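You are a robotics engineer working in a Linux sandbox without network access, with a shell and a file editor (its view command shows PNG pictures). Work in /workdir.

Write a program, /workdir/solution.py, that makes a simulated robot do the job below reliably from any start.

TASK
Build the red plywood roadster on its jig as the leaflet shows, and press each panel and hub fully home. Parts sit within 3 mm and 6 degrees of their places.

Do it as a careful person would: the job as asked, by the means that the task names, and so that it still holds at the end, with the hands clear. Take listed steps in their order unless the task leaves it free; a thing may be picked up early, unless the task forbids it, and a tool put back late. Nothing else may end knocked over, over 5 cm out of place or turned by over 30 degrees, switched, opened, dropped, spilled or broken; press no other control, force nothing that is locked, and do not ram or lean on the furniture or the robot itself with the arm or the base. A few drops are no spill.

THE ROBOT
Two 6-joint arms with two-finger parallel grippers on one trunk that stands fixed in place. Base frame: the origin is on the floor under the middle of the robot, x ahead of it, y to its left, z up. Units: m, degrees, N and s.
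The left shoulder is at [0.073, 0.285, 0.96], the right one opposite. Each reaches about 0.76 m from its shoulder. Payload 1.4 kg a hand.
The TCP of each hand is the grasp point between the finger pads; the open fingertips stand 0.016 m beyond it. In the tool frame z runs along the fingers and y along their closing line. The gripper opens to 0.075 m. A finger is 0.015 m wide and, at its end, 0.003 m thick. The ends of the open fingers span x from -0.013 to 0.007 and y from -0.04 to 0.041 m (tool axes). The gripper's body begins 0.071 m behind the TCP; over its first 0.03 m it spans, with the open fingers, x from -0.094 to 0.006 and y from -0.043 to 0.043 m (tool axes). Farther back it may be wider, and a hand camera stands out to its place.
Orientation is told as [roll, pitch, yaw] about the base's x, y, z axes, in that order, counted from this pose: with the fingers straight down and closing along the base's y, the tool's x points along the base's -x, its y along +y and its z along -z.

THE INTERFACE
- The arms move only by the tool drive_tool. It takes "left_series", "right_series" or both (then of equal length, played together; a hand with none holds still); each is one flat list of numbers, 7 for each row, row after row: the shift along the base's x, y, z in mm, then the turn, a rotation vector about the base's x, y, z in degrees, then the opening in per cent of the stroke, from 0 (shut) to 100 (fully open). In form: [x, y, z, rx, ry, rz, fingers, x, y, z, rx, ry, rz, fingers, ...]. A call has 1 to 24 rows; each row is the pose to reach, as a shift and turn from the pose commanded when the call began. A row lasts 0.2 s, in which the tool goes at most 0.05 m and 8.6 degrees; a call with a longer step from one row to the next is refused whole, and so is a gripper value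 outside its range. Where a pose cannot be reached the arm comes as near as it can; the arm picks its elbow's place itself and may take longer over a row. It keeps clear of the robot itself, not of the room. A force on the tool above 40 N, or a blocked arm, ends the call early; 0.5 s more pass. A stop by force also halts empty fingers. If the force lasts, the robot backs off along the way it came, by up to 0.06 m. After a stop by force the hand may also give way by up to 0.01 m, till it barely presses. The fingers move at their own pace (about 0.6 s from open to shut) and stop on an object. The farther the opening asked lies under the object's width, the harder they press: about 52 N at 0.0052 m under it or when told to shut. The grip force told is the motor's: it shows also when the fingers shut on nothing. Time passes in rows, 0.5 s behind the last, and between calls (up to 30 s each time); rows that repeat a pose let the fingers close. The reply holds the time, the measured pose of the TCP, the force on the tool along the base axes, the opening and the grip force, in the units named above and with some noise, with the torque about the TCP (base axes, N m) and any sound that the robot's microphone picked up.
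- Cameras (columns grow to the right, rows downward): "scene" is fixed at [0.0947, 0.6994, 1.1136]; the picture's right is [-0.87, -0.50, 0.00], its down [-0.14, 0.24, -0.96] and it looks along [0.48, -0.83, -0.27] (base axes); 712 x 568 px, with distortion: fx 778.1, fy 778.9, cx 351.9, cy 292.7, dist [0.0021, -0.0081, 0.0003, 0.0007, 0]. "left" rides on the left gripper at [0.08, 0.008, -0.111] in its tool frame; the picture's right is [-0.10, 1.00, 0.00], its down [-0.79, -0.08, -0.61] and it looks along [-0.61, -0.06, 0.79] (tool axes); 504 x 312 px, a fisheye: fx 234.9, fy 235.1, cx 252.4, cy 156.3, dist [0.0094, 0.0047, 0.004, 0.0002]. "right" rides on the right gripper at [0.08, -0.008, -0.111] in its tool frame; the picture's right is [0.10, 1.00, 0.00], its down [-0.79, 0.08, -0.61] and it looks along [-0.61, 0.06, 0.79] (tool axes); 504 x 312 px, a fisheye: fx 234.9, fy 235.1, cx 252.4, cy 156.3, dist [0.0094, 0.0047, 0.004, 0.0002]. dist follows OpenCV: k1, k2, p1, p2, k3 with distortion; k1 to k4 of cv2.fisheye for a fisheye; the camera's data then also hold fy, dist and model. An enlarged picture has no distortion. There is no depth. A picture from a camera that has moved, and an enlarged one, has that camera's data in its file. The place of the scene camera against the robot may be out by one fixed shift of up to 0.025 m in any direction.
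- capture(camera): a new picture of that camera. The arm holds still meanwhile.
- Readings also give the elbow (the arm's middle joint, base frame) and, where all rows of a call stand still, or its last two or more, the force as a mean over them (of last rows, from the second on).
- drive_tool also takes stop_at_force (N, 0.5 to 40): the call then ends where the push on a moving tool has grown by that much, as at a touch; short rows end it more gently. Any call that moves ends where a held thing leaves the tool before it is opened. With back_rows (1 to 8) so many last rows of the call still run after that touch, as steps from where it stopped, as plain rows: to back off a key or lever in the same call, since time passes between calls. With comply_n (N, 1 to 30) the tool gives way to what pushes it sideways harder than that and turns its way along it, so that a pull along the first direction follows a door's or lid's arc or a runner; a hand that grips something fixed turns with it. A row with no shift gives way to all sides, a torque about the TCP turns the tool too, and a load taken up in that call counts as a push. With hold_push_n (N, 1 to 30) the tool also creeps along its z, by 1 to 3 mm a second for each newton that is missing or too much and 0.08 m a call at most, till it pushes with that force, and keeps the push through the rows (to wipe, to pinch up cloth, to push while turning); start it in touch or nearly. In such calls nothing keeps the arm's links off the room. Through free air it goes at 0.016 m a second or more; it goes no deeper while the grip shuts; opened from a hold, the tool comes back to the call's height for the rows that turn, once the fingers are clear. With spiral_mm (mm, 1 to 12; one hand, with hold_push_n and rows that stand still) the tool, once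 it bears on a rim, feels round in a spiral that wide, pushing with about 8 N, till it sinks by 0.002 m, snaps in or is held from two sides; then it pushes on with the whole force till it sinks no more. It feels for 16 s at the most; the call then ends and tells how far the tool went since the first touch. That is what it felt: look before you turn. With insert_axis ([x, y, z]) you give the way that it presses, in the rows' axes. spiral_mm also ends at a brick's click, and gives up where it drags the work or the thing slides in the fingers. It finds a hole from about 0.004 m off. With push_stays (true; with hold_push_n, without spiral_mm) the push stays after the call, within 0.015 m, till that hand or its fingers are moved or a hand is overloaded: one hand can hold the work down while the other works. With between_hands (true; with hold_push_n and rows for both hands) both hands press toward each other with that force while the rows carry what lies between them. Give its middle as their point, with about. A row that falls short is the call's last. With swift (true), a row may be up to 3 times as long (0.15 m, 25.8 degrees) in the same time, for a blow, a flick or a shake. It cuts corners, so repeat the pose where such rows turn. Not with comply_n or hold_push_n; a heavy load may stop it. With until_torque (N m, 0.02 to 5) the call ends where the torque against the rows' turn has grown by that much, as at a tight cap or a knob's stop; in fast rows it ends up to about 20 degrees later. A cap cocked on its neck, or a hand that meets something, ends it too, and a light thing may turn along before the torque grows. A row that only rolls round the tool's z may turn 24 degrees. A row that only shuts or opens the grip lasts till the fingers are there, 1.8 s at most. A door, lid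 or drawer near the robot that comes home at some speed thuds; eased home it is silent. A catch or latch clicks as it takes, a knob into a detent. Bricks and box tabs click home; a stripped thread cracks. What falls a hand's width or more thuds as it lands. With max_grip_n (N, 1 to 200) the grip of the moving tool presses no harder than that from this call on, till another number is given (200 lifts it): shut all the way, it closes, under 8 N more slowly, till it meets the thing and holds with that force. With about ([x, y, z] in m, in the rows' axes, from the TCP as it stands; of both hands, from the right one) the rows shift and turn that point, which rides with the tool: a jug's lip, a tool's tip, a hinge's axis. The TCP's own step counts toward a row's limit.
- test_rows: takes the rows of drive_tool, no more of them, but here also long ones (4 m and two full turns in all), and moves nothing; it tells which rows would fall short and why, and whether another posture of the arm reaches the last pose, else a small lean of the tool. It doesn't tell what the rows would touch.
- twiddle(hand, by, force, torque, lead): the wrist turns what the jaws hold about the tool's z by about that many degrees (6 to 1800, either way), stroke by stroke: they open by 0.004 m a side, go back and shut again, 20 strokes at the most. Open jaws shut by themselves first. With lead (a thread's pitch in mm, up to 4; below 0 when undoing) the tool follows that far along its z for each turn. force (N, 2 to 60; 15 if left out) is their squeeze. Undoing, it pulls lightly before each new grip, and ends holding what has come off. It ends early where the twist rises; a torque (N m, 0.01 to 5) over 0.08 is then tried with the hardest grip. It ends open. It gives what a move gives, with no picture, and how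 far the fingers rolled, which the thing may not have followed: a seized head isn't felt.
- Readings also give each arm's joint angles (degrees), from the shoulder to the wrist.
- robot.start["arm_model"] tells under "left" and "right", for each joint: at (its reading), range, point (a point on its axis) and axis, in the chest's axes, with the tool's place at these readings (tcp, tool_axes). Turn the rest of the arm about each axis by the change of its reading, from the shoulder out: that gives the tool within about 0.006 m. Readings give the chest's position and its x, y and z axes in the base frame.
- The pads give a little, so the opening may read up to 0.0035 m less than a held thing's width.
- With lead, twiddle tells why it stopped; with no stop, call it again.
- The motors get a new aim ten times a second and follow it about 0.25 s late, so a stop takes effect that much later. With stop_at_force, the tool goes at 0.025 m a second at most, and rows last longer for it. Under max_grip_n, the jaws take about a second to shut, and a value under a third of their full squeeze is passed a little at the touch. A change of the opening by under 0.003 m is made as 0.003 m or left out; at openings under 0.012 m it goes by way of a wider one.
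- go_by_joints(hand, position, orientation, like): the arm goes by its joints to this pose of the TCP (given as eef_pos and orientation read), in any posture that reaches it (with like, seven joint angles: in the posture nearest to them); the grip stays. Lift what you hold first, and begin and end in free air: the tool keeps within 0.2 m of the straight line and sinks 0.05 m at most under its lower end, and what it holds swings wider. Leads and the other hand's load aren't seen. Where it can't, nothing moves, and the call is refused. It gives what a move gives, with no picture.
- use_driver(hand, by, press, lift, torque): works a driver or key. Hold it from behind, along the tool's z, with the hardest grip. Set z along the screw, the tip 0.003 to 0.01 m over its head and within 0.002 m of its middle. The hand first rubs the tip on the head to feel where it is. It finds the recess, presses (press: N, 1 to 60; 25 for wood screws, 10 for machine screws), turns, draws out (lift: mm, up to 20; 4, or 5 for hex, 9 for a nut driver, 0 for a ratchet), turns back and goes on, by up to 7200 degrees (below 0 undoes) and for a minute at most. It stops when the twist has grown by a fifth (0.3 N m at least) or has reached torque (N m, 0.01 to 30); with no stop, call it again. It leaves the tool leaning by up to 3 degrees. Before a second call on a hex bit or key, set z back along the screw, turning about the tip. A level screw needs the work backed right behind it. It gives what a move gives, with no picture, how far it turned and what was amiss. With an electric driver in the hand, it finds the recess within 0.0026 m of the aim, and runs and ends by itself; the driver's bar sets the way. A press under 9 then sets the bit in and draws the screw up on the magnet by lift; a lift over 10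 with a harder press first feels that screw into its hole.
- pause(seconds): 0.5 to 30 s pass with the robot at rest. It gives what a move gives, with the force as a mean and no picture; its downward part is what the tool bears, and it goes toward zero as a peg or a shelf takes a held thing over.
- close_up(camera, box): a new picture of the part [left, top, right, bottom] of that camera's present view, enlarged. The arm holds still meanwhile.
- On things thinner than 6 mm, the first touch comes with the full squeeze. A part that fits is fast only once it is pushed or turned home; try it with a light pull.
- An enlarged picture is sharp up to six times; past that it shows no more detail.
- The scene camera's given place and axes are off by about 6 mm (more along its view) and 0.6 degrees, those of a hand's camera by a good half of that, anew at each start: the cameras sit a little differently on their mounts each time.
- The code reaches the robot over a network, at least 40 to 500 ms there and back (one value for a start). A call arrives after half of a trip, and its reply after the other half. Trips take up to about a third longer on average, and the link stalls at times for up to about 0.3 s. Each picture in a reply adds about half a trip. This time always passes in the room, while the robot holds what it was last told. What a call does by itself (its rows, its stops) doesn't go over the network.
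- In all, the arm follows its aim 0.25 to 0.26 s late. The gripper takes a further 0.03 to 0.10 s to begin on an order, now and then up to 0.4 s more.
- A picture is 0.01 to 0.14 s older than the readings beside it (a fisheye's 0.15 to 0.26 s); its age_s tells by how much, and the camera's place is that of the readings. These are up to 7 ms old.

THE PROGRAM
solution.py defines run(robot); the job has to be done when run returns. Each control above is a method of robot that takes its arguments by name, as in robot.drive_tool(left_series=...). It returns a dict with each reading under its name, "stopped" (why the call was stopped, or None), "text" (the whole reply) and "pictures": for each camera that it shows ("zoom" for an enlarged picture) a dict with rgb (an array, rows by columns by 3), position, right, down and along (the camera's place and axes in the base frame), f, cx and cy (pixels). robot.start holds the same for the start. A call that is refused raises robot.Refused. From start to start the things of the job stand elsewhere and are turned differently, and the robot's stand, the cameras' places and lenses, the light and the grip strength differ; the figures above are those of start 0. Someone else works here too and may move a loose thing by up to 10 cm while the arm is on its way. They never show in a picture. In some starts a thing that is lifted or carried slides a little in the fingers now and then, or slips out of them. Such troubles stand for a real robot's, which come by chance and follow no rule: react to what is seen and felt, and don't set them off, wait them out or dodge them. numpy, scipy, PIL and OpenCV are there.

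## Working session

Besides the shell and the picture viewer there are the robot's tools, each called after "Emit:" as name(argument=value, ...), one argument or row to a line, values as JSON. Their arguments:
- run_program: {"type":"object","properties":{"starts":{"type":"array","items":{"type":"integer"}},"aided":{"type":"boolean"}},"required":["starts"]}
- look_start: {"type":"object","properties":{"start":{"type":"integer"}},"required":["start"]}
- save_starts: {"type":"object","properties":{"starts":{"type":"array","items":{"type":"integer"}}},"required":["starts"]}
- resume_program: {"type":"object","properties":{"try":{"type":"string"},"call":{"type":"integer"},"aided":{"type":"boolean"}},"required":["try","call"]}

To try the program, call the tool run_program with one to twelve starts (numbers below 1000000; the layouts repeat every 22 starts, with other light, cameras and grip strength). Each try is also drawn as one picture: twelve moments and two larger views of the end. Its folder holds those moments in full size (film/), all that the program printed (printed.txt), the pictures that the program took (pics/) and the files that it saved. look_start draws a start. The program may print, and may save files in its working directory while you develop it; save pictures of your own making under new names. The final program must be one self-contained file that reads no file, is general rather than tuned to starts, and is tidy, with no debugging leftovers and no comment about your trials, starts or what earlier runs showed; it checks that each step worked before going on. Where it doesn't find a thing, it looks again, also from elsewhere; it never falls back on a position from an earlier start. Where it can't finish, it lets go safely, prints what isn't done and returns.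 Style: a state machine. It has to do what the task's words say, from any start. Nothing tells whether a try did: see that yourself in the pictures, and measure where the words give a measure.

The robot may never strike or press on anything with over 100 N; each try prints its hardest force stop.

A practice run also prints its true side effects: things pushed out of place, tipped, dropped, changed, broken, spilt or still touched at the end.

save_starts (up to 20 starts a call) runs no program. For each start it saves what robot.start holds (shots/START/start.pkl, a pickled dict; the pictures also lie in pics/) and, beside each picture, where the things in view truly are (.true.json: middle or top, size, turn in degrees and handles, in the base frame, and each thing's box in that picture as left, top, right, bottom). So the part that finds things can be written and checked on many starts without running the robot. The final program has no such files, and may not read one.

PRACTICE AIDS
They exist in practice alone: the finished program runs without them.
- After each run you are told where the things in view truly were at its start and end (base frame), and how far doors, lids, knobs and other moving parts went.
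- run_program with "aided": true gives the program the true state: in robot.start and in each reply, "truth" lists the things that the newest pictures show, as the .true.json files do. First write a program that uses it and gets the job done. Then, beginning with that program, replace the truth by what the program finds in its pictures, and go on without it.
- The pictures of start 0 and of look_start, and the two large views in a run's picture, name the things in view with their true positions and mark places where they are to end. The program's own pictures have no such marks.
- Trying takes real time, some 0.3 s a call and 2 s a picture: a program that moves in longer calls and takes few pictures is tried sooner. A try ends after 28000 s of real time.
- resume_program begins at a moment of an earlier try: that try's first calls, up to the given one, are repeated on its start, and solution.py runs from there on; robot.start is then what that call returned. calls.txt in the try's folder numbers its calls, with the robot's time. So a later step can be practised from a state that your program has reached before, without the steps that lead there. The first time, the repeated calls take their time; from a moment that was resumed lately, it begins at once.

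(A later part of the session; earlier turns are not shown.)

```bash
cd /workdir; cat src/40_* src/45_* src/47_*
```

```text
# ------------------------------------------------------------------------------------------------------------ vision

def tones(rgb):
    """Brightness and two colour ratios, on a scale that shade and colour cast only shift."""
    red, green, blue = np.moveaxis(np.log(np.maximum(rgb, 0) + 12.0), -1, 0)
    return np.stack([(red + green + blue) * 0.25, red - green, (blue - green) * 0.8], -1)


def agreement(seen, expected):
    """From 0 to 1: how well a change of tones across an edge agrees with the expected one."""
    seen_size, expected_size = norm(seen) + 1e-6, norm(expected) + 1e-6
    cosine = np.sum(seen * expected, -1) / (seen_size * expected_size)
    ratio = np.minimum(np.minimum(seen_size / expected_size * 1.8, expected_size / seen_size * 2.5), 1)
    return np.clip((cosine - 0.2) / 0.65, 0, 1) * ratio


class View:
    """A picture, with the camera that took it."""

    def __init__(self, picture, camera):
        self.camera = camera
        self.rgb = cv2.GaussianBlur(np.asarray(picture["rgb"], np.float32), (0, 0), 0.7)
        self.size = np.array(self.rgb.shape[1::-1])
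        self.focal = np.array([picture["f"], picture.get("fy", picture["f"])])
        self.centre = np.array([picture["cx"], picture["cy"]]) - 0.5
        self.bend = np.r_[np.asarray(picture["dist"])[::-1], 1] if picture.get("model") == "fisheye" else None

    def project(self, points):
        local = apply(inverse(self.camera.pose), points)
        if self.bend is None:
            return self.centre + self.focal * local[..., :2] / np.maximum(local[..., 2:], 1)
        angle = np.arctan2(norm(local[..., :2]), local[..., 2])[..., None]
        return self.centre + self.focal * unit(local[..., :2]) * angle * np.polyval(self.bend, angle ** 2)

    def rays(self, pixels):
        flat = (pixels - self.centre) / self.focal
        if self.bend is None:
            local = unit(np.c_[flat, np.ones(len(flat))])
        else:
            angle = radius = norm(flat)[:, None]
            for _ in range(5):
                angle = radius / np.polyval(self.bend, np.minimum(angle, 1.4) ** 2)
            local = np.c_[unit(flat) * np.sin(angle), np.cos(angle)]
        return local @ self.camera.pose[:3, :3].T

    def shows(self, pixels, margin=4):
        inside = (pixels > margin).all(-1) & (pixels < self.size - 1 - margin).all(-1)
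        return inside if self.bend is None else inside & (norm((pixels - self.centre) / self.focal) < 1.05)

    def sample(self, pixels, picture=None):
        pixels = pixels.astype(np.float32)
        return cv2.remap(self.rgb if picture is None else picture, pixels[..., 0], pixels[..., 1], cv2.INTER_LINEAR,
                         borderMode=cv2.BORDER_REPLICATE)


class Outline:
    """Points on the edges of some bodies that a view should show, with the change of tones expected across each."""

    def __init__(self, view, scene, bodies, gap=2.0, fine=False, cell=4):
        origin = view.camera.pose[:3, 3]
        kept = [body.shape.sharp | (not fine) for body in bodies]
        points = np.vstack([apply(body.pose, body.shape.points[keep]) for body, keep in zip(bodies, kept)])
        tangents = np.vstack([body.shape.tangents[keep] @ body.pose[:3, :3].T for body, keep in zip(bodies, kept)])
        owners = np.repeat(np.arange(len(bodies)), [keep.sum() for keep in kept])
        pixels = view.project(points)
        chosen = np.flatnonzero(view.shows(pixels))
        rays = points[chosen] - origin
        chosen = chosen[cast(scene, origin, unit(rays))[0] > norm(rays) - 0.4]
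        along = view.project(points[chosen] + tangents[chosen]) - pixels[chosen]
        across = unit(along)[:, ::-1] * (1, -1)
        keys = np.c_[pixels[chosen] // cell, np.round(np.arctan2(across[:, 1], across[:, 0]) % np.pi * 1.5)]
        first = np.unique(keys, axis=0, return_index=True)[1]
        chosen, across = chosen[first], across[first]

        offsets = np.array([-1.25, -0.4, 0.4, 1.25]) * gap
        probes = pixels[chosen, None] + offsets[:, None] * across[:, None]
        _, colour, normal, _ = cast(scene, origin, view.rays(probes.reshape(-1, 2)))
        tone = tones(shaded(colour, normal)).reshape(-1, 4, 3)
        step = tone[:, 2] - tone[:, 1]
        clutter = norm(tone[:, 0] - tone[:, 1]) + norm(tone[:, 3] - tone[:, 2])
        good = (norm(step) > 0.2) & (clutter < 0.5 * norm(step)) & (colour.reshape(-1, 4) != NOTHING).all(1)
        if not any(body.shape.slabs[0].face == HAND for body in bodies):
            good &= (colour.reshape(-1, 4) != HAND).all(1)
        chosen = chosen[good]

        self.view, self.gap = view, gap
        self.points, self.pixels, self.owners = points[chosen], pixels[chosen], owners[chosen]
        self.across, self.step = across[good], step[good]
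        self.weights = np.clip(norm(self.step) / 0.7, 0, 1)
        self.slopes = np.stack([view.project(self.points + axis) - self.pixels for axis in (X, Y, Z)], -1)

    def flow(self, pivot):
        """How each point moves in the picture when the bodies shift and turn about the pivot."""
        return np.concatenate([self.slopes, np.radians(np.cross((self.points - pivot)[:, None], self.slopes))], -1)

    def search(self, reach, count=4):
        """Finds the likeliest edges in the picture within reach of each point: their offsets and agreements."""
        margin = int(np.ceil(self.gap)) + 1
        steps = np.arange(-reach - margin, reach + margin + 1)
        line = self.pixels[:, None] + steps[:, None] * self.across[:, None]
        along = self.across[:, None, ::-1] * (1, -1)
        profile = sum(self.view.sample(line + side * along) for side in (-1, 0, 1)) / 3
        slope = norm(np.gradient(profile, axis=1))
        before, here, after = (slope[:, margin + k:len(steps) - margin + k] for k in (-1, 0, 1))
        tone, span = tones(profile), margin - 1
        seen = tone[:, margin + span:len(steps) - margin + span] - tone[:, margin - span:-margin - span]
        score = agreement(seen, self.step[:, None]) * ((here >= before) & (here > after))
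        score *= self.view.shows(line[:, margin:-margin], 2)
        offset = steps[margin:-margin] + np.clip(0.5 * (after - before) / (2 * here - before - after + 1e-6), -1, 1)
        best = np.argsort(-score, axis=1)[:, :count]
        self.offsets, self.scores = np.take_along_axis(offset, best, 1), np.take_along_axis(score, best, 1)
        return self

    def matches(self, tolerance):
        return (self.scores * np.exp(-0.5 * (self.offsets / tolerance) ** 2)).max(1)


def settle(outlines, pivot, doubt, done, start, widths):
    """The motion that brings outlines onto the edges found, given the doubt about a pose already moved by done."""
    rows = np.vstack([np.einsum("ni,nij->nj", outline.across, outline.flow(pivot)) for outline in outlines])
    offsets, scores, weights = (np.concatenate([getattr(outline, name) for outline in outlines])
                                for name in ("offsets", "scores", "weights"))
    prior, motion = np.linalg.inv(doubt), start
    worth = weights * min(0.3, 25 / weights.sum())
    for width in widths:
        misses = offsets - (rows @ motion)[:, None]
        belief = scores * np.exp(-0.5 * (misses / width) ** 2)
        belief *= (worth / (belief.sum(1) + 0.15) / (0.5 * width) ** 2)[:, None]
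        information = rows.T @ (rows * belief.sum(1)[:, None]) + prior
        motion = motion + np.linalg.solve(information, rows.T @ (belief * misses).sum(1) - prior @ (motion + done))
    misses = offsets - (rows @ motion)[:, None]
    quality = np.average((scores * np.exp(-0.5 * (misses / 1.2) ** 2)).max(1), weights=weights)
    return motion, quality, np.linalg.inv(information)


def first_guesses(outline, pivot, doubt, count):
    """Motions under which a whole outline lies on like edges of the picture, searched as wide as the doubt goes."""
    view, chosen = outline.view, np.random.default_rng(0).permutation(len(outline.pixels))[:260]
    flow, across, weights = outline.flow(pivot)[chosen], outline.across[chosen], outline.weights[chosen]
    mean = flow.mean(0)
    scatter = mean @ doubt @ mean.T
    gain = doubt @ mean.T @ np.linalg.inv(scatter)
    rest = doubt - gain @ mean @ doubt
    draws = np.random.default_rng(1).multivariate_normal(np.zeros(6), rest, 16, check_valid="ignore")
    strain = np.sqrt(np.mean(np.einsum("nij,kj->kni", flow, draws) ** 2))
    reach = 2.6 * np.sqrt(np.diag(scatter)) + 2
    stride = max(1.5, reach.max() / 18)
    draws = np.vstack([np.zeros(6), draws[:int(np.clip(8 * (strain / stride - 0.5), 0, 16))]])
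    grid = np.stack(np.meshgrid(*[np.arange(-r, r + stride, stride) for r in reach]), -1).reshape(-1, 2)
    distance = np.einsum("ni,ij,nj->n", grid, np.linalg.inv(scatter + np.eye(2)), grid)
    grid, distance = grid[distance < 9], distance[distance < 9]
    tone, span = tones(cv2.GaussianBlur(view.rgb, (0, 0), 0.45 * stride)), max(1.5, 0.9 * stride)
    found = []
    for draw in draws:
        pixels = (outline.pixels[chosen] + flow @ draw)[:, None] + grid
        seen = view.sample(pixels + span * across[:, None], tone) - view.sample(pixels - span * across[:, None], tone)
        score = weights @ agreement(seen, outline.step[chosen, None]) / weights.sum() - 0.004 * distance
        for _ in range(3):
            best = score.argmax()
            found.append((score[best], draw + gain @ grid[best]))
            score[norm(grid - grid[best]) < 2.5 * stride] = -1
    found.sort(key=lambda guess: -guess[0])
    return [motion for _, motion in found[:count]], stride


class Fit:
    """How well bodies matched a picture, on how much edge, and the doubt that is left."""

    def __init__(self, quality=0.0, support=0.0, doubt=None):
        self.quality, self.support, self.doubt, self.surprise = quality, support, doubt, 0.0


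def align(views, scene, bodies, move, pivot, doubt, guesses=3):
    """Matches bodies to views. move(pose) is to displace the bodies against the cameras by that pose."""

    def outlines(reach, fine):
        found = [Outline(view, scene, bodies, 1.5 if view.bend is not None else 2.0, fine) for view in views]
        return [outline.search(reach) for outline in found if len(outline.pixels) > 5]

    def refine(done, reach, widths, fine):
        found = outlines(reach, fine)
        if not found:
            return done, Fit()
        motion, quality, left = settle(found, pivot, doubt, done, np.zeros(6), widths)
        move(twist(motion, pivot))
        return done + motion, Fit(quality, sum(outline.weights.sum() for outline in found), left)

    found = outlines(2, False)
    if not found:
        return Fit()
    starts, stride = first_guesses(max(found, key=lambda outline: len(outline.pixels)), pivot, doubt, guesses)
    width = max(2.5, 1.3 * stride)
    trials = []
    for start in starts:
        move(twist(start, pivot))
        done, fit = refine(start, int(2.5 * width), np.geomspace(width, 1.2, 14), False)
        move(inverse(twist(done - start, pivot) @ twist(start, pivot)))
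        trials.append((fit.quality - 0.004 * done @ np.linalg.solve(doubt, done), done))
        if fit.quality > 0.72:
            break
    done = max(trials, key=lambda trial: trial[0])[1]
    move(twist(done, pivot))
    done, fit = refine(done, 6, np.geomspace(2.5, 1.0, 10), False)
    done, fit = refine(done, 3, np.geomspace(1.3, 0.8, 6), all(view.bend is None for view in views))
    fit.surprise = done @ np.linalg.solve(doubt, done)
    return fit


# ------------------------------------------------------------------------------------------------------------ search

CELL, REGION = 3.0, (270, 840, -620, 620)


def colour_map(view, scene, height):
    """A map of the level at a height over the bare table, seen from above: which surface each cell looks like."""
    xs, ys = np.arange(REGION[0], REGION[1], CELL), np.arange(REGION[2], REGION[3], CELL)
    points = np.stack(np.meshgrid(xs, ys, [height], indexing="ij"), -1)[:, :, 0]
    pixels = view.project(points)
    origin = view.camera.pose[:3, 3]
    shown = view.shows(pixels)
    shown[shown] = cast(scene, origin, unit(points[shown] - origin))[1] == TABLE
    tone = tones(view.sample(pixels))
    nominal = tones(COLOURS)
    tone -= np.median(tone[shown & (tone[..., 1] < -0.3)], 0) * (1, 0, 0) - nominal[TABLE] * (1, 0, 0)
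    kinds = np.array([TABLE, PALE, BEECH, BURNT, RED, BLACK, WHITE])
    nearest = kinds[norm((tone[:, :, None] - nominal[kinds]) * (0.7, 1, 1)).argmin(-1)]
    nearest[tone[..., 1] < -0.35] = TABLE
    cloth = cv2.erode((view.shows(pixels) & (tone[..., 1] < -0.35)).astype(np.uint8), np.ones((3, 3)))
    top = cv2.fillConvexPoly(np.zeros_like(cloth), cv2.convexHull(cv2.findNonZero(cloth)), 1) > 0
    return np.where(shown & top, nearest, NOTHING)


def places(colours, size, inside, outside, count):
    """The likeliest poses on the table of a rectangle, by the worth of each colour inside it and round it."""
    worth = np.zeros((2, len(COLOURS)), np.float32)
    for row, values in zip(worth, (inside, outside)):
        row[list(values)] = list(values.values())
    layers = np.dstack([worth[0][colours], worth[1][colours]])
    side = int(np.hypot(*colours.shape))
    inner = tuple(int(length / CELL) | 1 for length in size[::-1])
    outer = tuple(length + 8 for length in inner)
    found = []
    for yaw in range(0, 180, 6):
        matrix = cv2.getRotationMatrix2D((colours.shape[1] / 2, colours.shape[0] / 2), -yaw, 1)
        matrix[:, 2] += (side - colours.shape[1]) / 2, (side - colours.shape[0]) / 2
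        turned = cv2.warpAffine(layers, matrix, (side, side))
        within, around = cv2.blur(turned, inner), cv2.blur(turned[..., 1], outer)
        share = np.prod(inner) / np.prod(outer)
        score = within[..., 0] + 0.6 * (around - share * within[..., 1]) / (1 - share)
        for _ in range(count):
            _, best, _, spot = cv2.minMaxLoc(score)
            column, row = cv2.invertAffineTransform(matrix) @ (*spot, 1)
            found.append((best, REGION[0] + row * CELL, REGION[2] + column * CELL, yaw))
            cv2.circle(score, spot, min(inner), -9, -1)
    chosen = []
    for score, x, y, yaw in sorted(found, reverse=True):
        if score > 0.3 and all(np.hypot(x - other[0], y - other[1]) > 0.6 * min(size) for other in chosen):
            chosen.append((x, y, yaw))
    return [shift(x, y, TABLE_HEIGHT) @ turn(yaw * Z) for x, y, yaw in chosen[:count]]


class Look:
    """What a thing looks like from above: a rectangle at a height, and the worth of each colour in and round it.
    A match counts from some support and quality on."""

    def __init__(self, size, height, support, inside, outside, quality=0.58):
        self.size, self.height, self.support, self.quality = size, TABLE_HEIGHT + height, support, quality
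        self.inside, self.outside = {TABLE: -1, **inside}, {TABLE: 1, **outside}


LOOKS = {
    "jig": Look((236, 72), FLOOR_HEIGHT, 120, {PALE: 1, WHITE: 0.6, BEECH: 0.3, BURNT: 0.3},
                {PALE: -1, WHITE: -1, BEECH: 0.3, BURNT: 0.3}),
    "wheel rack": Look((112, 220), 16, 150, {BEECH: 1, BURNT: 0.9, PALE: 0.5, BLACK: 0.9}, {BEECH: -0.5}),
    "panel rack": Look((104, 210), 18, 200, {BEECH: 1, BURNT: 0.9, PALE: 0.6, RED: 0.5, BLACK: 0.5}, {BEECH: -0.5}),
    "side rack": Look((70, 260), 18, 150, {RED: 1.6, BEECH: 0.7, BURNT: 0.6, PALE: 0.3},
                      {BEECH: -0.5, RED: -0.5, WHITE: -0.3}),
    "cover stand": Look((89, 56), 20, 45, {RED: 1, WHITE: 1, PALE: 0.5, BURNT: 0.2},
                        {RED: -1, WHITE: -1, BEECH: -0.5}, 0.7),
    "deck stand": Look((80, 56), 20, 45, {RED: 1, BLACK: 0.6, BURNT: 0.4}, {RED: -1, WHITE: -1, BEECH: -0.5}, 0.7),
}
class Clues:
    """How much each pixel of a view speaks for each colour, rather than for what is known to lie there."""

    def __init__(self, view, scene):
        self.view, self.origin, self.stride = view, view.camera.pose[:3, 3], 1 if view.bend is not None else 2
        pixels = np.stack(np.meshgrid(*(np.arange(0.0, length, self.stride) for length in view.size)), -1)
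        self.rays = view.rays(pixels.reshape(-1, 2)).reshape(*pixels.shape[:2], 3)
        depth, colour, normal, _ = cast(scene, self.origin, self.rays.reshape(-1, 3))
        self.depth = depth.reshape(pixels.shape[:2])
        seen, known = tones(view.sample(pixels)), tones(shaded(colour, normal)).reshape(self.rays.shape)
        cloth = view.shows(pixels) & (seen[..., 1] < -0.35)
        top = cv2.fillConvexPoly(np.zeros(cloth.shape, np.uint8), cv2.convexHull(np.argwhere(cloth)[:, ::-1]), 1) > 0
        valid = top & ~np.isin(colour, (NOTHING, HAND)).reshape(top.shape)
        seen -= np.median((seen - known)[valid], 0)
        stress = (0.5, 1, 1)
        odd = np.min([norm((seen - np.roll(known, step, (0, 1))) * stress)
                      for step in itertools.product((-2, 0, 2), repeat=2)], 0)
        unlike = norm((seen[:, :, None] - tones(0.92 * COLOURS)) * stress)
        self.worth = np.clip((odd[..., None] - unlike) / 0.25, -1, 1) * valid[..., None]

    def spots(self, colour, count, random):
        """Random points over the surfaces where a colour shows that does not belong there."""
        odds = np.maximum(cv2.blur(self.worth[..., colour], (5, 5)), 0).ravel() ** 3 + 1e-12
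        chosen = random.choice(odds.size, count, p=odds / odds.sum())
        depths = np.minimum(self.depth.ravel()[chosen], 2000) - 3 - random.exponential(10, count)
        return self.origin + self.rays.reshape(-1, 3)[chosen] * depths[:, None]

    def score(self, points, colours, normals):
        """How well coloured points on some planes fit the view."""
        cells = np.clip(np.round(self.view.project(points) / self.stride), 0, np.array(self.depth.shape[::-1]) - 1)
        columns, rows = np.moveaxis(cells.astype(int), -1, 0)
        rays = points - self.origin
        shown = norm(rays) < self.depth[rows, columns] + 4
        facing = np.abs(np.sum(unit(rays[:, 0]) * normals, 1))
        return np.mean(self.worth[rows, columns, colours] * shown, 1) * (facing + 0.15)


def stray_poses(clues, shape, count):
    """The likeliest poses of a part that lies anywhere and anyhow, by hill climbing from many guesses."""
    random, slab = np.random.default_rng(0), shape.slabs[0]
    points = random.uniform(slab.low, slab.high, (260, 3)) * (1, 1, 0)
    colours = slab.colour_at(points[:, :2])
    middle = (slab.low + slab.high) / 2
    points, colours = (points - middle)[colours > 0][:130], colours[colours > 0][:130]

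    def scores(spots, turns):
        axes = turns.as_matrix()
        placed = spots[:, None] + points @ axes.transpose(0, 2, 1)
        lowest = placed[..., 2].min(1) - TABLE_HEIGHT - slab.half
        fit = sum(clue.score(placed, colours, axes[..., 2]) for clue in clues)
        return fit - np.maximum(0.002 * lowest, -0.1 * lowest) - (spots[:, 0] > LEAFLET_X)

    spots = np.vstack([clue.spots(slab.face, 1500, random) for clue in clues])
    tilts = random.uniform(-90, 90, len(spots)).clip(0) + random.choice((0, 180), len(spots))
    yaws = random.uniform(0, 360, (2, len(spots)))
    turns = Rotation.from_euler("zxz", np.c_[yaws[0], tilts, yaws[1]], degrees=True)
    best = np.argsort(-scores(spots, turns))[:120]
    for size in np.geomspace(1, 0.05, 22):
        spots, turns = np.repeat(spots[best], 12, 0), turns[np.repeat(best, 12)]
        steps = size * random.normal(size=(len(spots), 6)) * (random.random((len(spots), 6)) < 0.5)
        steps[::12] = 0
        spots, turns = spots + 0.35 * shape.radius * steps[:, :3], Rotation.from_rotvec(0.5 * steps[:, 3:]) * turns
        values = scores(spots, turns)
        best = np.arange(0, len(spots), 12) + values.reshape(-1, 12).argmax(1)
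        best = best[np.argsort(-values[best])][:int(30 + 90 * size)]
    found = []
    for index in best[values[best] > 0.2]:
        pose = frame(*turns[index].as_matrix().T[:2], spots[index]) @ shift(-middle) @ inverse(slab.pose)
        if all(norm(difference(pose, other) * (1, 1, 1, 0.4, 0.4, 0.4)) > 12 for other in found):
            found.append(pose)
    return found[:count]
```

```bash
cd /workdir; cat src/50_* src/55_* src/60_*
```

```text
# ------------------------------------------------------------------------------------------------------------- world

class World:
    """The bodies known so far, with one covariance over the errors of their poses, each in the body's own frame."""

    def __init__(self):
        self.bodies, self.covariance = [], np.zeros((0, 0))
        self.table = self.add(Body("table", SHAPES["table"]))

    @property
    def scene(self):
        return [body for body in self.bodies if body.shape is not None]

    def add(self, body, shifts=0, turns=0):
        self.bodies.append(body)
        self.covariance = np.pad(self.covariance, (0, 6))
        self.blur(body, shifts, turns)
        return body

    def remove(self, body):
        for child in self.carried(body):
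            self.remove(child)
        self.covariance = np.delete(np.delete(self.covariance, self.rows(body), 0), self.rows(body), 1)
        self.bodies.remove(body)

    def carried(self, carrier):
        return [body for body in self.bodies if body.carrier is carrier]

    def rows(self, body):
        start = 6 * self.bodies.index(body)
        return slice(start, start + 6)

    def blur(self, body, shifts, turns, keep=1.0):
        """Adds doubt about a body's pose along and about its own axes, keeping a share of what was known."""
        rows = self.rows(body)
        self.covariance[rows] *= keep
        self.covariance[:, rows] *= keep
        self.covariance[rows, rows] += spread(shifts, turns)

    def shake(self, body, about, shifts, turns):
        """Adds doubt about a body's pose along and about the axes of another pose."""
        link = np.linalg.inv(body.effect(about[:3, 3]))
        self.covariance[self.rows(body), self.rows(body)] += link @ spread(shifts, turns, about) @ link.T

    def loosen(self, body, shifts, turns, keep):
        """Lets a body that wanders round its usual pose forget part of where it was."""
        body.local = moved(body.usual, keep * difference(body.local, body.usual))
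        self.blur(body, *(np.sqrt(1 - keep ** 2) * np.asarray(size) for size in (shifts, turns)), keep)

    def put(self, body, carrier, pose, shifts=0.05, turns=0.05):
        body.carrier = carrier
        body.pose = pose
        self.blur(body, shifts, turns, keep=0)

    def effect(self, body, pivot):
        """How the errors of a body and its carriers move the body, as a motion about the pivot."""
        matrix = np.zeros((6, len(self.covariance)))
        while body is not None:
            matrix[:, self.rows(body)] = body.effect(pivot)
            body = body.carrier
        return matrix

    def doubt(self, body, against, pivot):
        link = self.effect(body, pivot) - self.effect(against, pivot)
        return link @ self.covariance @ link.T + spread(0.05, 0.02), link

    def match(self, views, anchor, bodies=None):
        """Matches a body, or some that it carries, to views from one camera. Nothing is changed yet."""
        bodies, camera = bodies or [anchor], views[0].camera
        local, pivot = anchor.local, np.mean([body.middle for body in bodies], 0)

        def move(pose):
            anchor.pose = pose @ anchor.pose

        fit = align(views, self.scene, bodies, move, pivot, self.doubt(anchor, camera, pivot)[0])
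        fit.anchor, fit.camera, fit.pivot, fit.seen = anchor, camera, pivot, inverse(camera.pose) @ anchor.pose
        anchor.local = local
        return fit

    def accept(self, fit):
        """Shares out what a match has shown among all the poses that were in doubt."""
        doubt, link = self.doubt(fit.anchor, fit.camera, fit.pivot)
        gain = self.covariance @ link.T @ np.linalg.inv(doubt)
        about = shift(fit.pivot)
        for _ in range(3):
            motion = difference(fit.camera.pose @ fit.seen @ inverse(fit.anchor.pose) @ about, about)
            for body, error in zip(self.bodies, (gain @ motion).reshape(-1, 6)):
                if error.any():
                    body.correct(error)
        self.covariance -= gain @ (doubt - fit.doubt) @ gain.T
        self.covariance = (self.covariance + self.covariance.T) / 2
# -------------------------------------------------------------------------------------------------------- kinematics

SIDES = {"left": 1, "right": -1}
LOWEST, HIGHEST = np.array([-148, -88, 2, -88, 2, -118.0]), np.array([173, 118, 175, 88, 178, 118.0])
SHOULDER, UPPER_ARM, FOREARM, WRIST, TOOL = np.array([60, 300, 960.0]), 264, (245, 0, 60), 74, (166.3, 0, -44)
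STRAIGHT = np.degrees(np.arctan2(FOREARM[2], FOREARM[0]))
FLANGE = frame(-Z, Y, TOOL)
DOWN = frame(-X, Y)


def links(side, joints):
    """The poses of an arm's six joints, and of its TCP."""
    swing = shift(SHOULDER * (1, side, 1)) @ turn(-side * joints[0] * Z)
    shoulder = swing @ shift(20, 0, 0) @ turn(joints[1] * Y)
    elbow = shoulder @ shift(0, 0, UPPER_ARM) @ turn((joints[2] - 90) * Y)
    pitch = elbow @ shift(FOREARM) @ turn(joints[3] * Y)
    yaw = pitch @ shift(WRIST, 0, 0) @ turn(side * (joints[4] - 90) * Z)
    roll = yaw @ turn(-side * joints[5] * X)
    return np.array([swing, shoulder, elbow, pitch, yaw, roll, roll @ FLANGE])


def forward(side, joints):
    return links(side, joints)[-1]


def jacobian(side, joints, point):
    """The shift of a point that rides with the tool, and its turn, for one degree of each joint."""
    poses = links(side, joints)[:6]
    axes = poses[np.arange(6), :3, [2, 1, 1, 1, 2, 0]] * np.array([-side, 1, 1, 1, side, -side])[:, None]
    return np.c_[np.radians(np.cross(axes, point - poses[:, :3, 3])), axes].T


def backward(side, poses):
    """The joints for one pose or many, NaN where the arm is too short."""
    across, along, position = poses[..., :3, 0], poses[..., :3, 2], poses[..., :3, 3]
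    x, y, z = np.moveaxis(position - TOOL[0] * along + TOOL[2] * across - SHOULDER * (1, side, 1), -1, 0)
    swing = np.arctan2(y, x)
    out = np.stack([np.cos(swing), np.sin(swing), 0 * swing], -1)
    aside = np.cross(Z, out)
    yaw = np.arcsin(np.clip(np.sum(along * aside, -1), -1, 1))
    pitch = (np.arctan2(-along[..., 2], np.sum(along * out, -1)) + np.pi / 2) % (2 * np.pi) - np.pi / 2
    radius, height = np.hypot(x, y) - 20 - WRIST * np.cos(pitch), z + WRIST * np.sin(pitch)
    length = norm(FOREARM)
    cosine = (radius ** 2 + height ** 2 - UPPER_ARM ** 2 - length ** 2) / (2 * UPPER_ARM * length)
    bend = np.arccos(np.where(np.abs(cosine) < 1, cosine, np.nan))
    lean = np.arctan2(radius, height) - np.arctan2(length * np.sin(bend), UPPER_ARM + length * cosine)
    up = out * np.sin(pitch)[..., None] + Z * np.cos(pitch)[..., None]
    roll = np.arctan2(np.sum(poses[..., :3, 1] * up, -1), -np.sum(across * up, -1))
    joints = np.stack([-side * swing, lean, bend, pitch - lean - bend, side * yaw, -side * roll], -1)
    return np.degrees(joints) + (0, 0, STRAIGHT, 90 - STRAIGHT, 90, 0)


def slack(joints):
    """How many degrees the joints are from a limit, a stretched elbow or a folded wrist."""
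    margins = np.minimum(joints - LOWEST, HIGHEST - joints) - (0, 0, STRAIGHT + 4, 0, 10, 0)
    return np.nan_to_num(margins.min(-1), nan=-99)


class Linkage(Body):
    """The end of an arm on its stand. Its errors are the offsets of the six joints from their readings."""

    def __init__(self, side, stand, joints, reading):
        super().__init__("linkage", None, carrier=stand)
        self.side, self.offsets = side, np.zeros(6)
        self.read(joints, reading)

    def at(self, joints):
        return forward(self.side, joints + self.offsets)

    def read(self, joints, reading):
        self.joints, self.reading = joints, reading
        self.local = self.at(joints) @ inverse(forward(self.side, joints)) @ reading

    def effect(self, pivot):
        stand = self.carrier.pose
        rates = jacobian(self.side, self.joints + self.offsets, apply(inverse(stand), pivot))
        return np.kron(np.eye(2), stand[:3, :3]) @ rates

    def correct(self, error):
        self.offsets = self.offsets + error
        self.read(self.joints, self.reading)
# --------------------------------------------------------------------------------------------------------------- arm

STROKE, ROW_SHIFT, ROW_TURN, ROWS = 75.0, 48.0, 8.3, 24
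STIFFNESS = np.radians([80, 80, 80, 10, 10, 10]) * 1000
PULSE_GAIN = np.array([0.9, 1.0, 1.0, 0.7, 0.7, 0.7])
PULSE_NOISE = np.array([0.08, 0.14, 0.14, 0.11, 0.11, 0.11])
PLAY, PINCH = (1.2, 0.25), (1, 0, 11)
SMOOTH = np.array([True, False, False, True, True, True])


class Trouble(Exception):
    """A step did not work out."""


def burden(joints):
    """A factor on each joint's friction: the shoulder's grows as the arm leans out."""
    return 1 + np.eye(6)[1] * (0.63 * np.sin(np.radians(np.maximum(joints, -20))) - 0.45)


def camera_pose(picture):
    down = unit(np.asarray(picture["down"], float))
    return frame(unit(np.cross(down, picture["along"])), down, np.asarray(picture["position"]) * 1000)


class Eye:
    """A camera."""

    def __init__(self, rig, name, camera):
        self.rig, self.name, self.camera = rig, name, camera
        self.lens = View(rig.robot.start["pictures"][name], camera)

    def picture(self, points):
        """A new picture: the whole of it, or enlarged round some points."""
        if points is None:
            return self.rig.call("capture", camera=self.name)["pictures"][self.name]
        pixels, shape = np.clip(self.lens.project(points), 0, self.lens.size), np.array([1, 0.8 if self.name == "scene" else 1])
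        half = shape * np.clip((np.ptp(pixels, axis=0) / shape).max() / 2 + 10, self.lens.size[0] / 12, self.lens.size[0] / 3.8)
        middle = np.clip((pixels.min(0) + pixels.max(0)) / 2, half, self.lens.size - half)
        box = np.round(np.r_[middle - half, middle + half]).astype(int).tolist()
        return self.rig.call("close_up", camera=self.name, box=box)["pictures"]["zoom"]

    def view(self, points=None):
        return View(self.picture(points), self.camera)


class Hand:
    """The solid parts of a gripper and its camera, riding on a frame."""

    def __init__(self, tool, side):
        self.tool = tool
        self.fingers = [Body(name, SHAPES[name], carrier=tool) for name in ("finger", "thumb")]
        self.bodies = self.fingers + [Body("palm", SHAPES["palm"], carrier=tool),
                                      Body("mount", SHAPES["mount"], shift(0, 8 * side, 0), tool)]

    def spread(self, opening):
        for finger, sign in zip(self.fingers, (1, -1)):
            finger.local = shift(0, sign * opening / 2, 0)

    def at(self, pose, opening):
        self.tool.pose = pose
        self.spread(opening)
        return self.bodies


class Arm(Eye):
    """One arm, steered joint by joint. A joint stays behind its aim by a lag, and starts only beyond a threshold."""

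    def __init__(self, rig, name):
        self.world, self.name, self.side, start = rig.world, name, SIDES[name], rig.robot.start
        self.joints = self.aim = np.delete(start[name + "_joint angles"], 2)
        self.stand = self.world.add(Body("stand", None))
        self.world.shake(self.stand, shift(SHOULDER * (1, self.side, 1)), (5, 3, 2), 0.5)
        self.linkage = self.world.add(Linkage(self.side, self.stand, self.joints, self.read_pose(start)),
                                      (1.0, 1.0, 1.0), (1.6, 1.6, 1.6))
        self.play = self.world.add(Body("play", None, carrier=self.linkage), *PLAY)
        seat = shift(1, 0, -0.3) @ turn((0.35 * self.side, 0.78, 0))
        self.tool = self.world.add(Body("tool", None, seat, self.play), 0.6, 0.2)
        self.mount = inverse(self.linkage.reading) @ camera_pose(start["pictures"][name])
        super().__init__(rig, name, self.world.add(Body("camera", None, inverse(seat) @ self.mount, self.tool), 3, 0.4))
        self.jaws = self.world.add(Body("jaws", None, carrier=self.tool))
        self.hand, self.ghost = Hand(self.jaws, self.side), Hand(Body("ghost", None), self.side)
        self.limbs = [Body(name, SHAPES[name]) for name in ("forearm", "wrist")]
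        for body in self.hand.bodies + self.limbs:
            self.world.add(body)
        self.lags = np.array([[0.4, 1.5, 0.8, 1.3, 1.0, 0.85], [0.4, 2.2, 1.25, 1.3, 1.0, 0.85]])
        self.thresholds = self.lags + 0.1
        self.opening, self.in_step, self.way_out = STROKE, False, []
        self.read(start)

    def read_pose(self, reply):
        pose = shift(np.asarray(reply[self.name + "_eef_pos"]) * 1000)
        pose[:3, :3] = Rotation.from_euler("xyz", reply[self.name + "_orientation"], degrees=True).as_matrix()
        return pose @ DOWN

    def read(self, reply):
        joints = np.delete(reply[self.name + "_joint angles"], 2)
        travel = norm(joints - self.joints)
        if travel > 0.15:
            self.world.loosen(self.play, *PLAY, 0.95 * np.exp(-travel / 30))
        self.joints = joints
        self.linkage.read(joints, self.read_pose(reply))
        self.force = np.asarray(reply.get(self.name + "_mean force", reply[self.name + "_force"]), float)
        self.width = reply[self.name + "_grip_width"] * 1000
        self.hand.spread(self.width)
        for limb, pose in zip(self.limbs, links(self.side, joints + self.linkage.offsets)[2:]):
            limb.local = pose

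    @property
    def load(self):
        return [body for body in self.world.carried(self.tool) if body.shape is not None]

    @property
    def empty(self):
        return self.width < 2

    @property
    def solids(self):
        return self.hand.bodies + self.limbs + self.load

    def joints_for(self, pose, body=None):
        """The joints that bring the tool, or a body that it carries, to a pose."""
        end = inverse(self.stand.pose) @ pose @ inverse((body or self.tool).pose) @ self.linkage.pose
        return backward(self.side, end) - self.linkage.offsets

    def tool_at(self, joints):
        return self.stand.pose @ self.linkage.at(joints) @ self.play.local @ self.tool.local

    def phantom(self, joints, opening):
        """The solid parts of the arm and its load, as they would be at some joints."""
        bones = links(self.side, joints + self.linkage.offsets)[2:]
        return (self.ghost.at(self.tool_at(joints), opening)
                + [Body(limb.name, limb.shape, pose) for limb, pose in zip(self.limbs, bones)]
                + [Body(body.name, body.shape, body.local, self.ghost.tool) for body in self.load])

    def leaning(self, joints, senses):
        """The aim that keeps joints moving each in its sense, or at rest where the sense is 0."""
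        return joints + burden(joints) * (self.lags[0] * (senses + 1) + self.lags[1] * (senses - 1)) / 2

    def send(self, aims, **options):
        """Plays aims, one a row, with more rows between those that lie far apart."""
        if not self.in_step:
            self.synchronise()
        dense = []
        for start, end in zip([self.aim] + list(aims), aims):
            step = difference(forward(self.side, end), forward(self.side, start))
            count = int(1.1 * max(norm(step[:3]) / ROW_SHIFT, norm(step[3:]) / ROW_TURN)) + 1
            dense += list(np.linspace(start, end, count + 1)[1:])
        for first in range(0, len(dense), ROWS):
            origin, batch = forward(self.side, self.aim), dense[first:first + ROWS]
            rows = [np.r_[difference(forward(self.side, aim), origin), 100 * self.opening / STROKE] for aim in batch]
            reply = self.rig.call("drive_tool", **{self.name + "_series": np.ravel(rows).tolist()}, **options)
            self.aim = batch[-1]
            if reply["stopped"] or "out of reach" in reply["text"]:
                for arm in self.rig.arms:
                    arm.aim, arm.in_step = arm.joints, False
                raise Trouble(f"the {self.name} arm stopped: {reply['stopped'] or reply['text'].splitlines()[0]}")
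        for arm in self.rig.arms:
            if arm.load and arm.empty:
                raise Trouble(f"the {arm.load[0].name} has slipped out of the fingers")

    def can_aim(self, aim):
        """Whether the robot would accept an aim, which it does not where that lies in its own body."""
        if not self.in_step:
            self.synchronise()
        row = np.r_[difference(forward(self.side, aim), forward(self.side, self.aim)), 100 * self.opening / STROKE]
        return "every row is in reach" in self.rig.call("test_rows", **{self.name + "_series": row.tolist()})["text"]

    def synchronise(self):
        """Makes the aim known again, at the start and after a call that was cut short."""
        pose = forward(self.side, self.joints)
        angles = Rotation.from_matrix((pose @ DOWN)[:3, :3]).as_euler("xyz", degrees=True)
        self.aim = self.joints
        self.rig.call("go_by_joints", hand=self.name, position=(pose[:3, 3] / 1000).tolist(),
                      orientation=angles.tolist(), like=np.insert(self.joints, 2, 0).tolist())
        self.in_step = True

    def grip(self, opening, force=200):
        self.opening = float(np.clip(opening, 0, STROKE))
        self.send([self.aim] * (4 if force > 50 else 7), max_grip_n=force)

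    def glide(self, path):
        """Follows a path of joints, one a row, leading each joint by its lag."""
        path = np.vstack([self.joints, path])
        moving = np.ptp(path, axis=0) > 0.25
        path = np.where(moving, path, self.joints)
        senses = np.clip(np.diff(path, axis=0) / 0.02, -1, 1)
        aims = [self.leaning(path[0], 0.8 * senses[0])] + list(self.leaning(path[1:], senses))
        self.send(aims + [aims[-1]] * 3 + [self.leaning(path[-1], 0)] * 2)
        learnt = np.flatnonzero((np.abs(senses[-1]) == 1) & (np.ptp(path, axis=0) > 1))
        rows = (senses[-1, learnt] < 0).astype(int)
        missing = ((path[-1] - self.joints) * senses[-1])[learnt]
        self.lags[rows, learnt] = np.clip(self.lags[rows, learnt] + 0.3 * np.clip(missing, -0.6, 0.6), 0, 3.2)

    def path(self, poses, body):
        """The joints that take the tool, or a body that it carries, through some poses."""
        path = self.joints_for(np.array([(body or self.tool).pose, *poses]), body)
        if slack(path[1:]).min() < -3:
            raise Trouble(f"the {self.name} arm cannot reach that far")
        return path[1:] - path[0] + self.joints

    def move(self, goal, body=None, speed=60):
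        """Takes the tool, or a body that it carries, along a straight line to a pose."""
        self.glide(self.path(line((body or self.tool).pose, goal, speed), body))

    def withdraw(self, offset, speed=60):
        """Shifts the tool by an offset, or by as much of it as is within reach."""
        poses = line(self.tool.pose, shift(offset) @ self.tool.pose, speed)
        poses = list(itertools.takewhile(lambda pose: slack(self.joints_for(pose)) > -2, poses))
        if poses:
            self.glide(self.path(poses, None))

    def leave(self):
        """Goes back into free air by the way that was noted on coming."""
        while self.way_out:
            offset = self.way_out.pop(0)
            self.withdraw(offset, 25 + norm(offset))

    def bearing(self, poses, force, body=None, tolerance=None):
        """The aims that follow poses while the fingertips push with a force. Given a tolerance, the shoulder and the
        elbow, which move in jerks, stay at rest, and the other joints keep to the poses as well as they can."""
        steps, rates = self.path(poses, body) - self.joints, self.linkage.effect(apply(self.tool.pose, PINCH))
        onward = np.linalg.solve(rates, np.r_[unit(force), 0, 0, 0])
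        if tolerance is not None:
            effects = whitening(tolerance) @ self.linkage.effect((body or self.tool).pose[:3, 3])
            instead = np.linalg.pinv(effects * SMOOTH) @ effects
            steps, onward = steps @ instead.T, instead @ onward
        senses = np.clip((np.diff(np.vstack([steps[:1], steps]), axis=0) + 0.2 * onward) / 0.01, -1, 1)
        return list(self.leaning(self.joints + steps, senses) + np.degrees(force @ rates[:3]) / STIFFNESS)

    def relax(self):
        """Takes the load off the joints where they stand."""
        for _ in range(2):
            self.send(np.linspace(self.aim, self.leaning(self.joints, 0), 3)[[1, 2, 2]])

    def nudge(self, steps):
        """Moves some joints a little, by a short pulse beyond their thresholds."""
        start, senses, columns = self.joints, np.sign(steps), np.arange(6)
        rows, rest = (senses < 0).astype(int), self.leaning(start + steps, 0)
        thresholds = self.thresholds[rows, columns]
        pulse = np.where(senses, start + senses * burden(start) * thresholds + steps / PULSE_GAIN, rest)
        self.send([pulse, pulse, rest, rest])
        missing = (start + steps - self.joints) * senses
        missing += 0.08 * (np.abs(self.joints - start) < 0.05) * np.abs(senses)
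        self.thresholds[rows, columns] = np.clip(thresholds + 0.5 * missing, 0, self.lags.max(0) + 1)

    def servo(self, goal, tolerance, body=None, tries=8):
        """Nudges as few joints as will do till a pose is met within a tolerance, which is given as a covariance.
        Tells how many nudges it made."""
        body, scale = body or self.tool, whitening(tolerance)
        for attempt in range(tries + 1):
            error = scale @ difference(goal, body.pose)
            if norm(error) < 1 or attempt == tries:
                return attempt
            effects, options = scale @ self.linkage.effect(body.pose[:3, 3]), []
            for chosen in map(np.array, itertools.product((False, True), repeat=6)):
                if chosen.any():
                    matrix, steps = effects[:, chosen], np.zeros(6)
                    steps[chosen] = np.linalg.solve(matrix.T @ matrix + 0.02 * np.eye(chosen.sum()), matrix.T @ error)
                    noise = np.sum((matrix * (PULSE_NOISE + 0.1 * np.abs(steps))[chosen]) ** 2)
                    options.append((norm(error - effects @ steps) ** 2 + 0.25 * np.log1p(2 * noise), steps))
            steps = min(options, key=lambda option: option[0])[1]
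            if np.abs(steps).max() > 1.5:
                self.glide(np.linspace(self.joints, self.joints + steps, 2 + int(np.abs(steps).max() / 2))[1:])
            else:
                self.nudge(steps)

    def view(self, points=None):
        picture = self.picture(points)
        self.world.loosen(self.play, *PLAY, 0.99)
        self.linkage.read(self.joints, camera_pose(picture) @ inverse(self.mount))
        return View(picture, self.camera)


class Rig:
    """The robot with its two arms."""

    def __init__(self, robot, world):
        self.robot, self.world, self.snapped = robot, world, False
        self.arms = [Arm(self, name) for name in SIDES]
        camera = Body("camera", None, camera_pose(robot.start["pictures"]["scene"]))
        self.overseer = Eye(self, "scene", world.add(camera, 14, 0.6))

    def other(self, arm):
        return self.arms[arm is self.arms[0]]

    def call(self, control, **arguments):
        try:
            reply = getattr(self.robot, control)(**arguments)
        except self.robot.Refused as refusal:
            raise Trouble(f"{control} was refused: {refusal}") from None
        self.snapped |= "snap" in reply["text"]
        if "time" in reply:
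            for arm in self.arms:
                arm.read(reply)
        return reply
```

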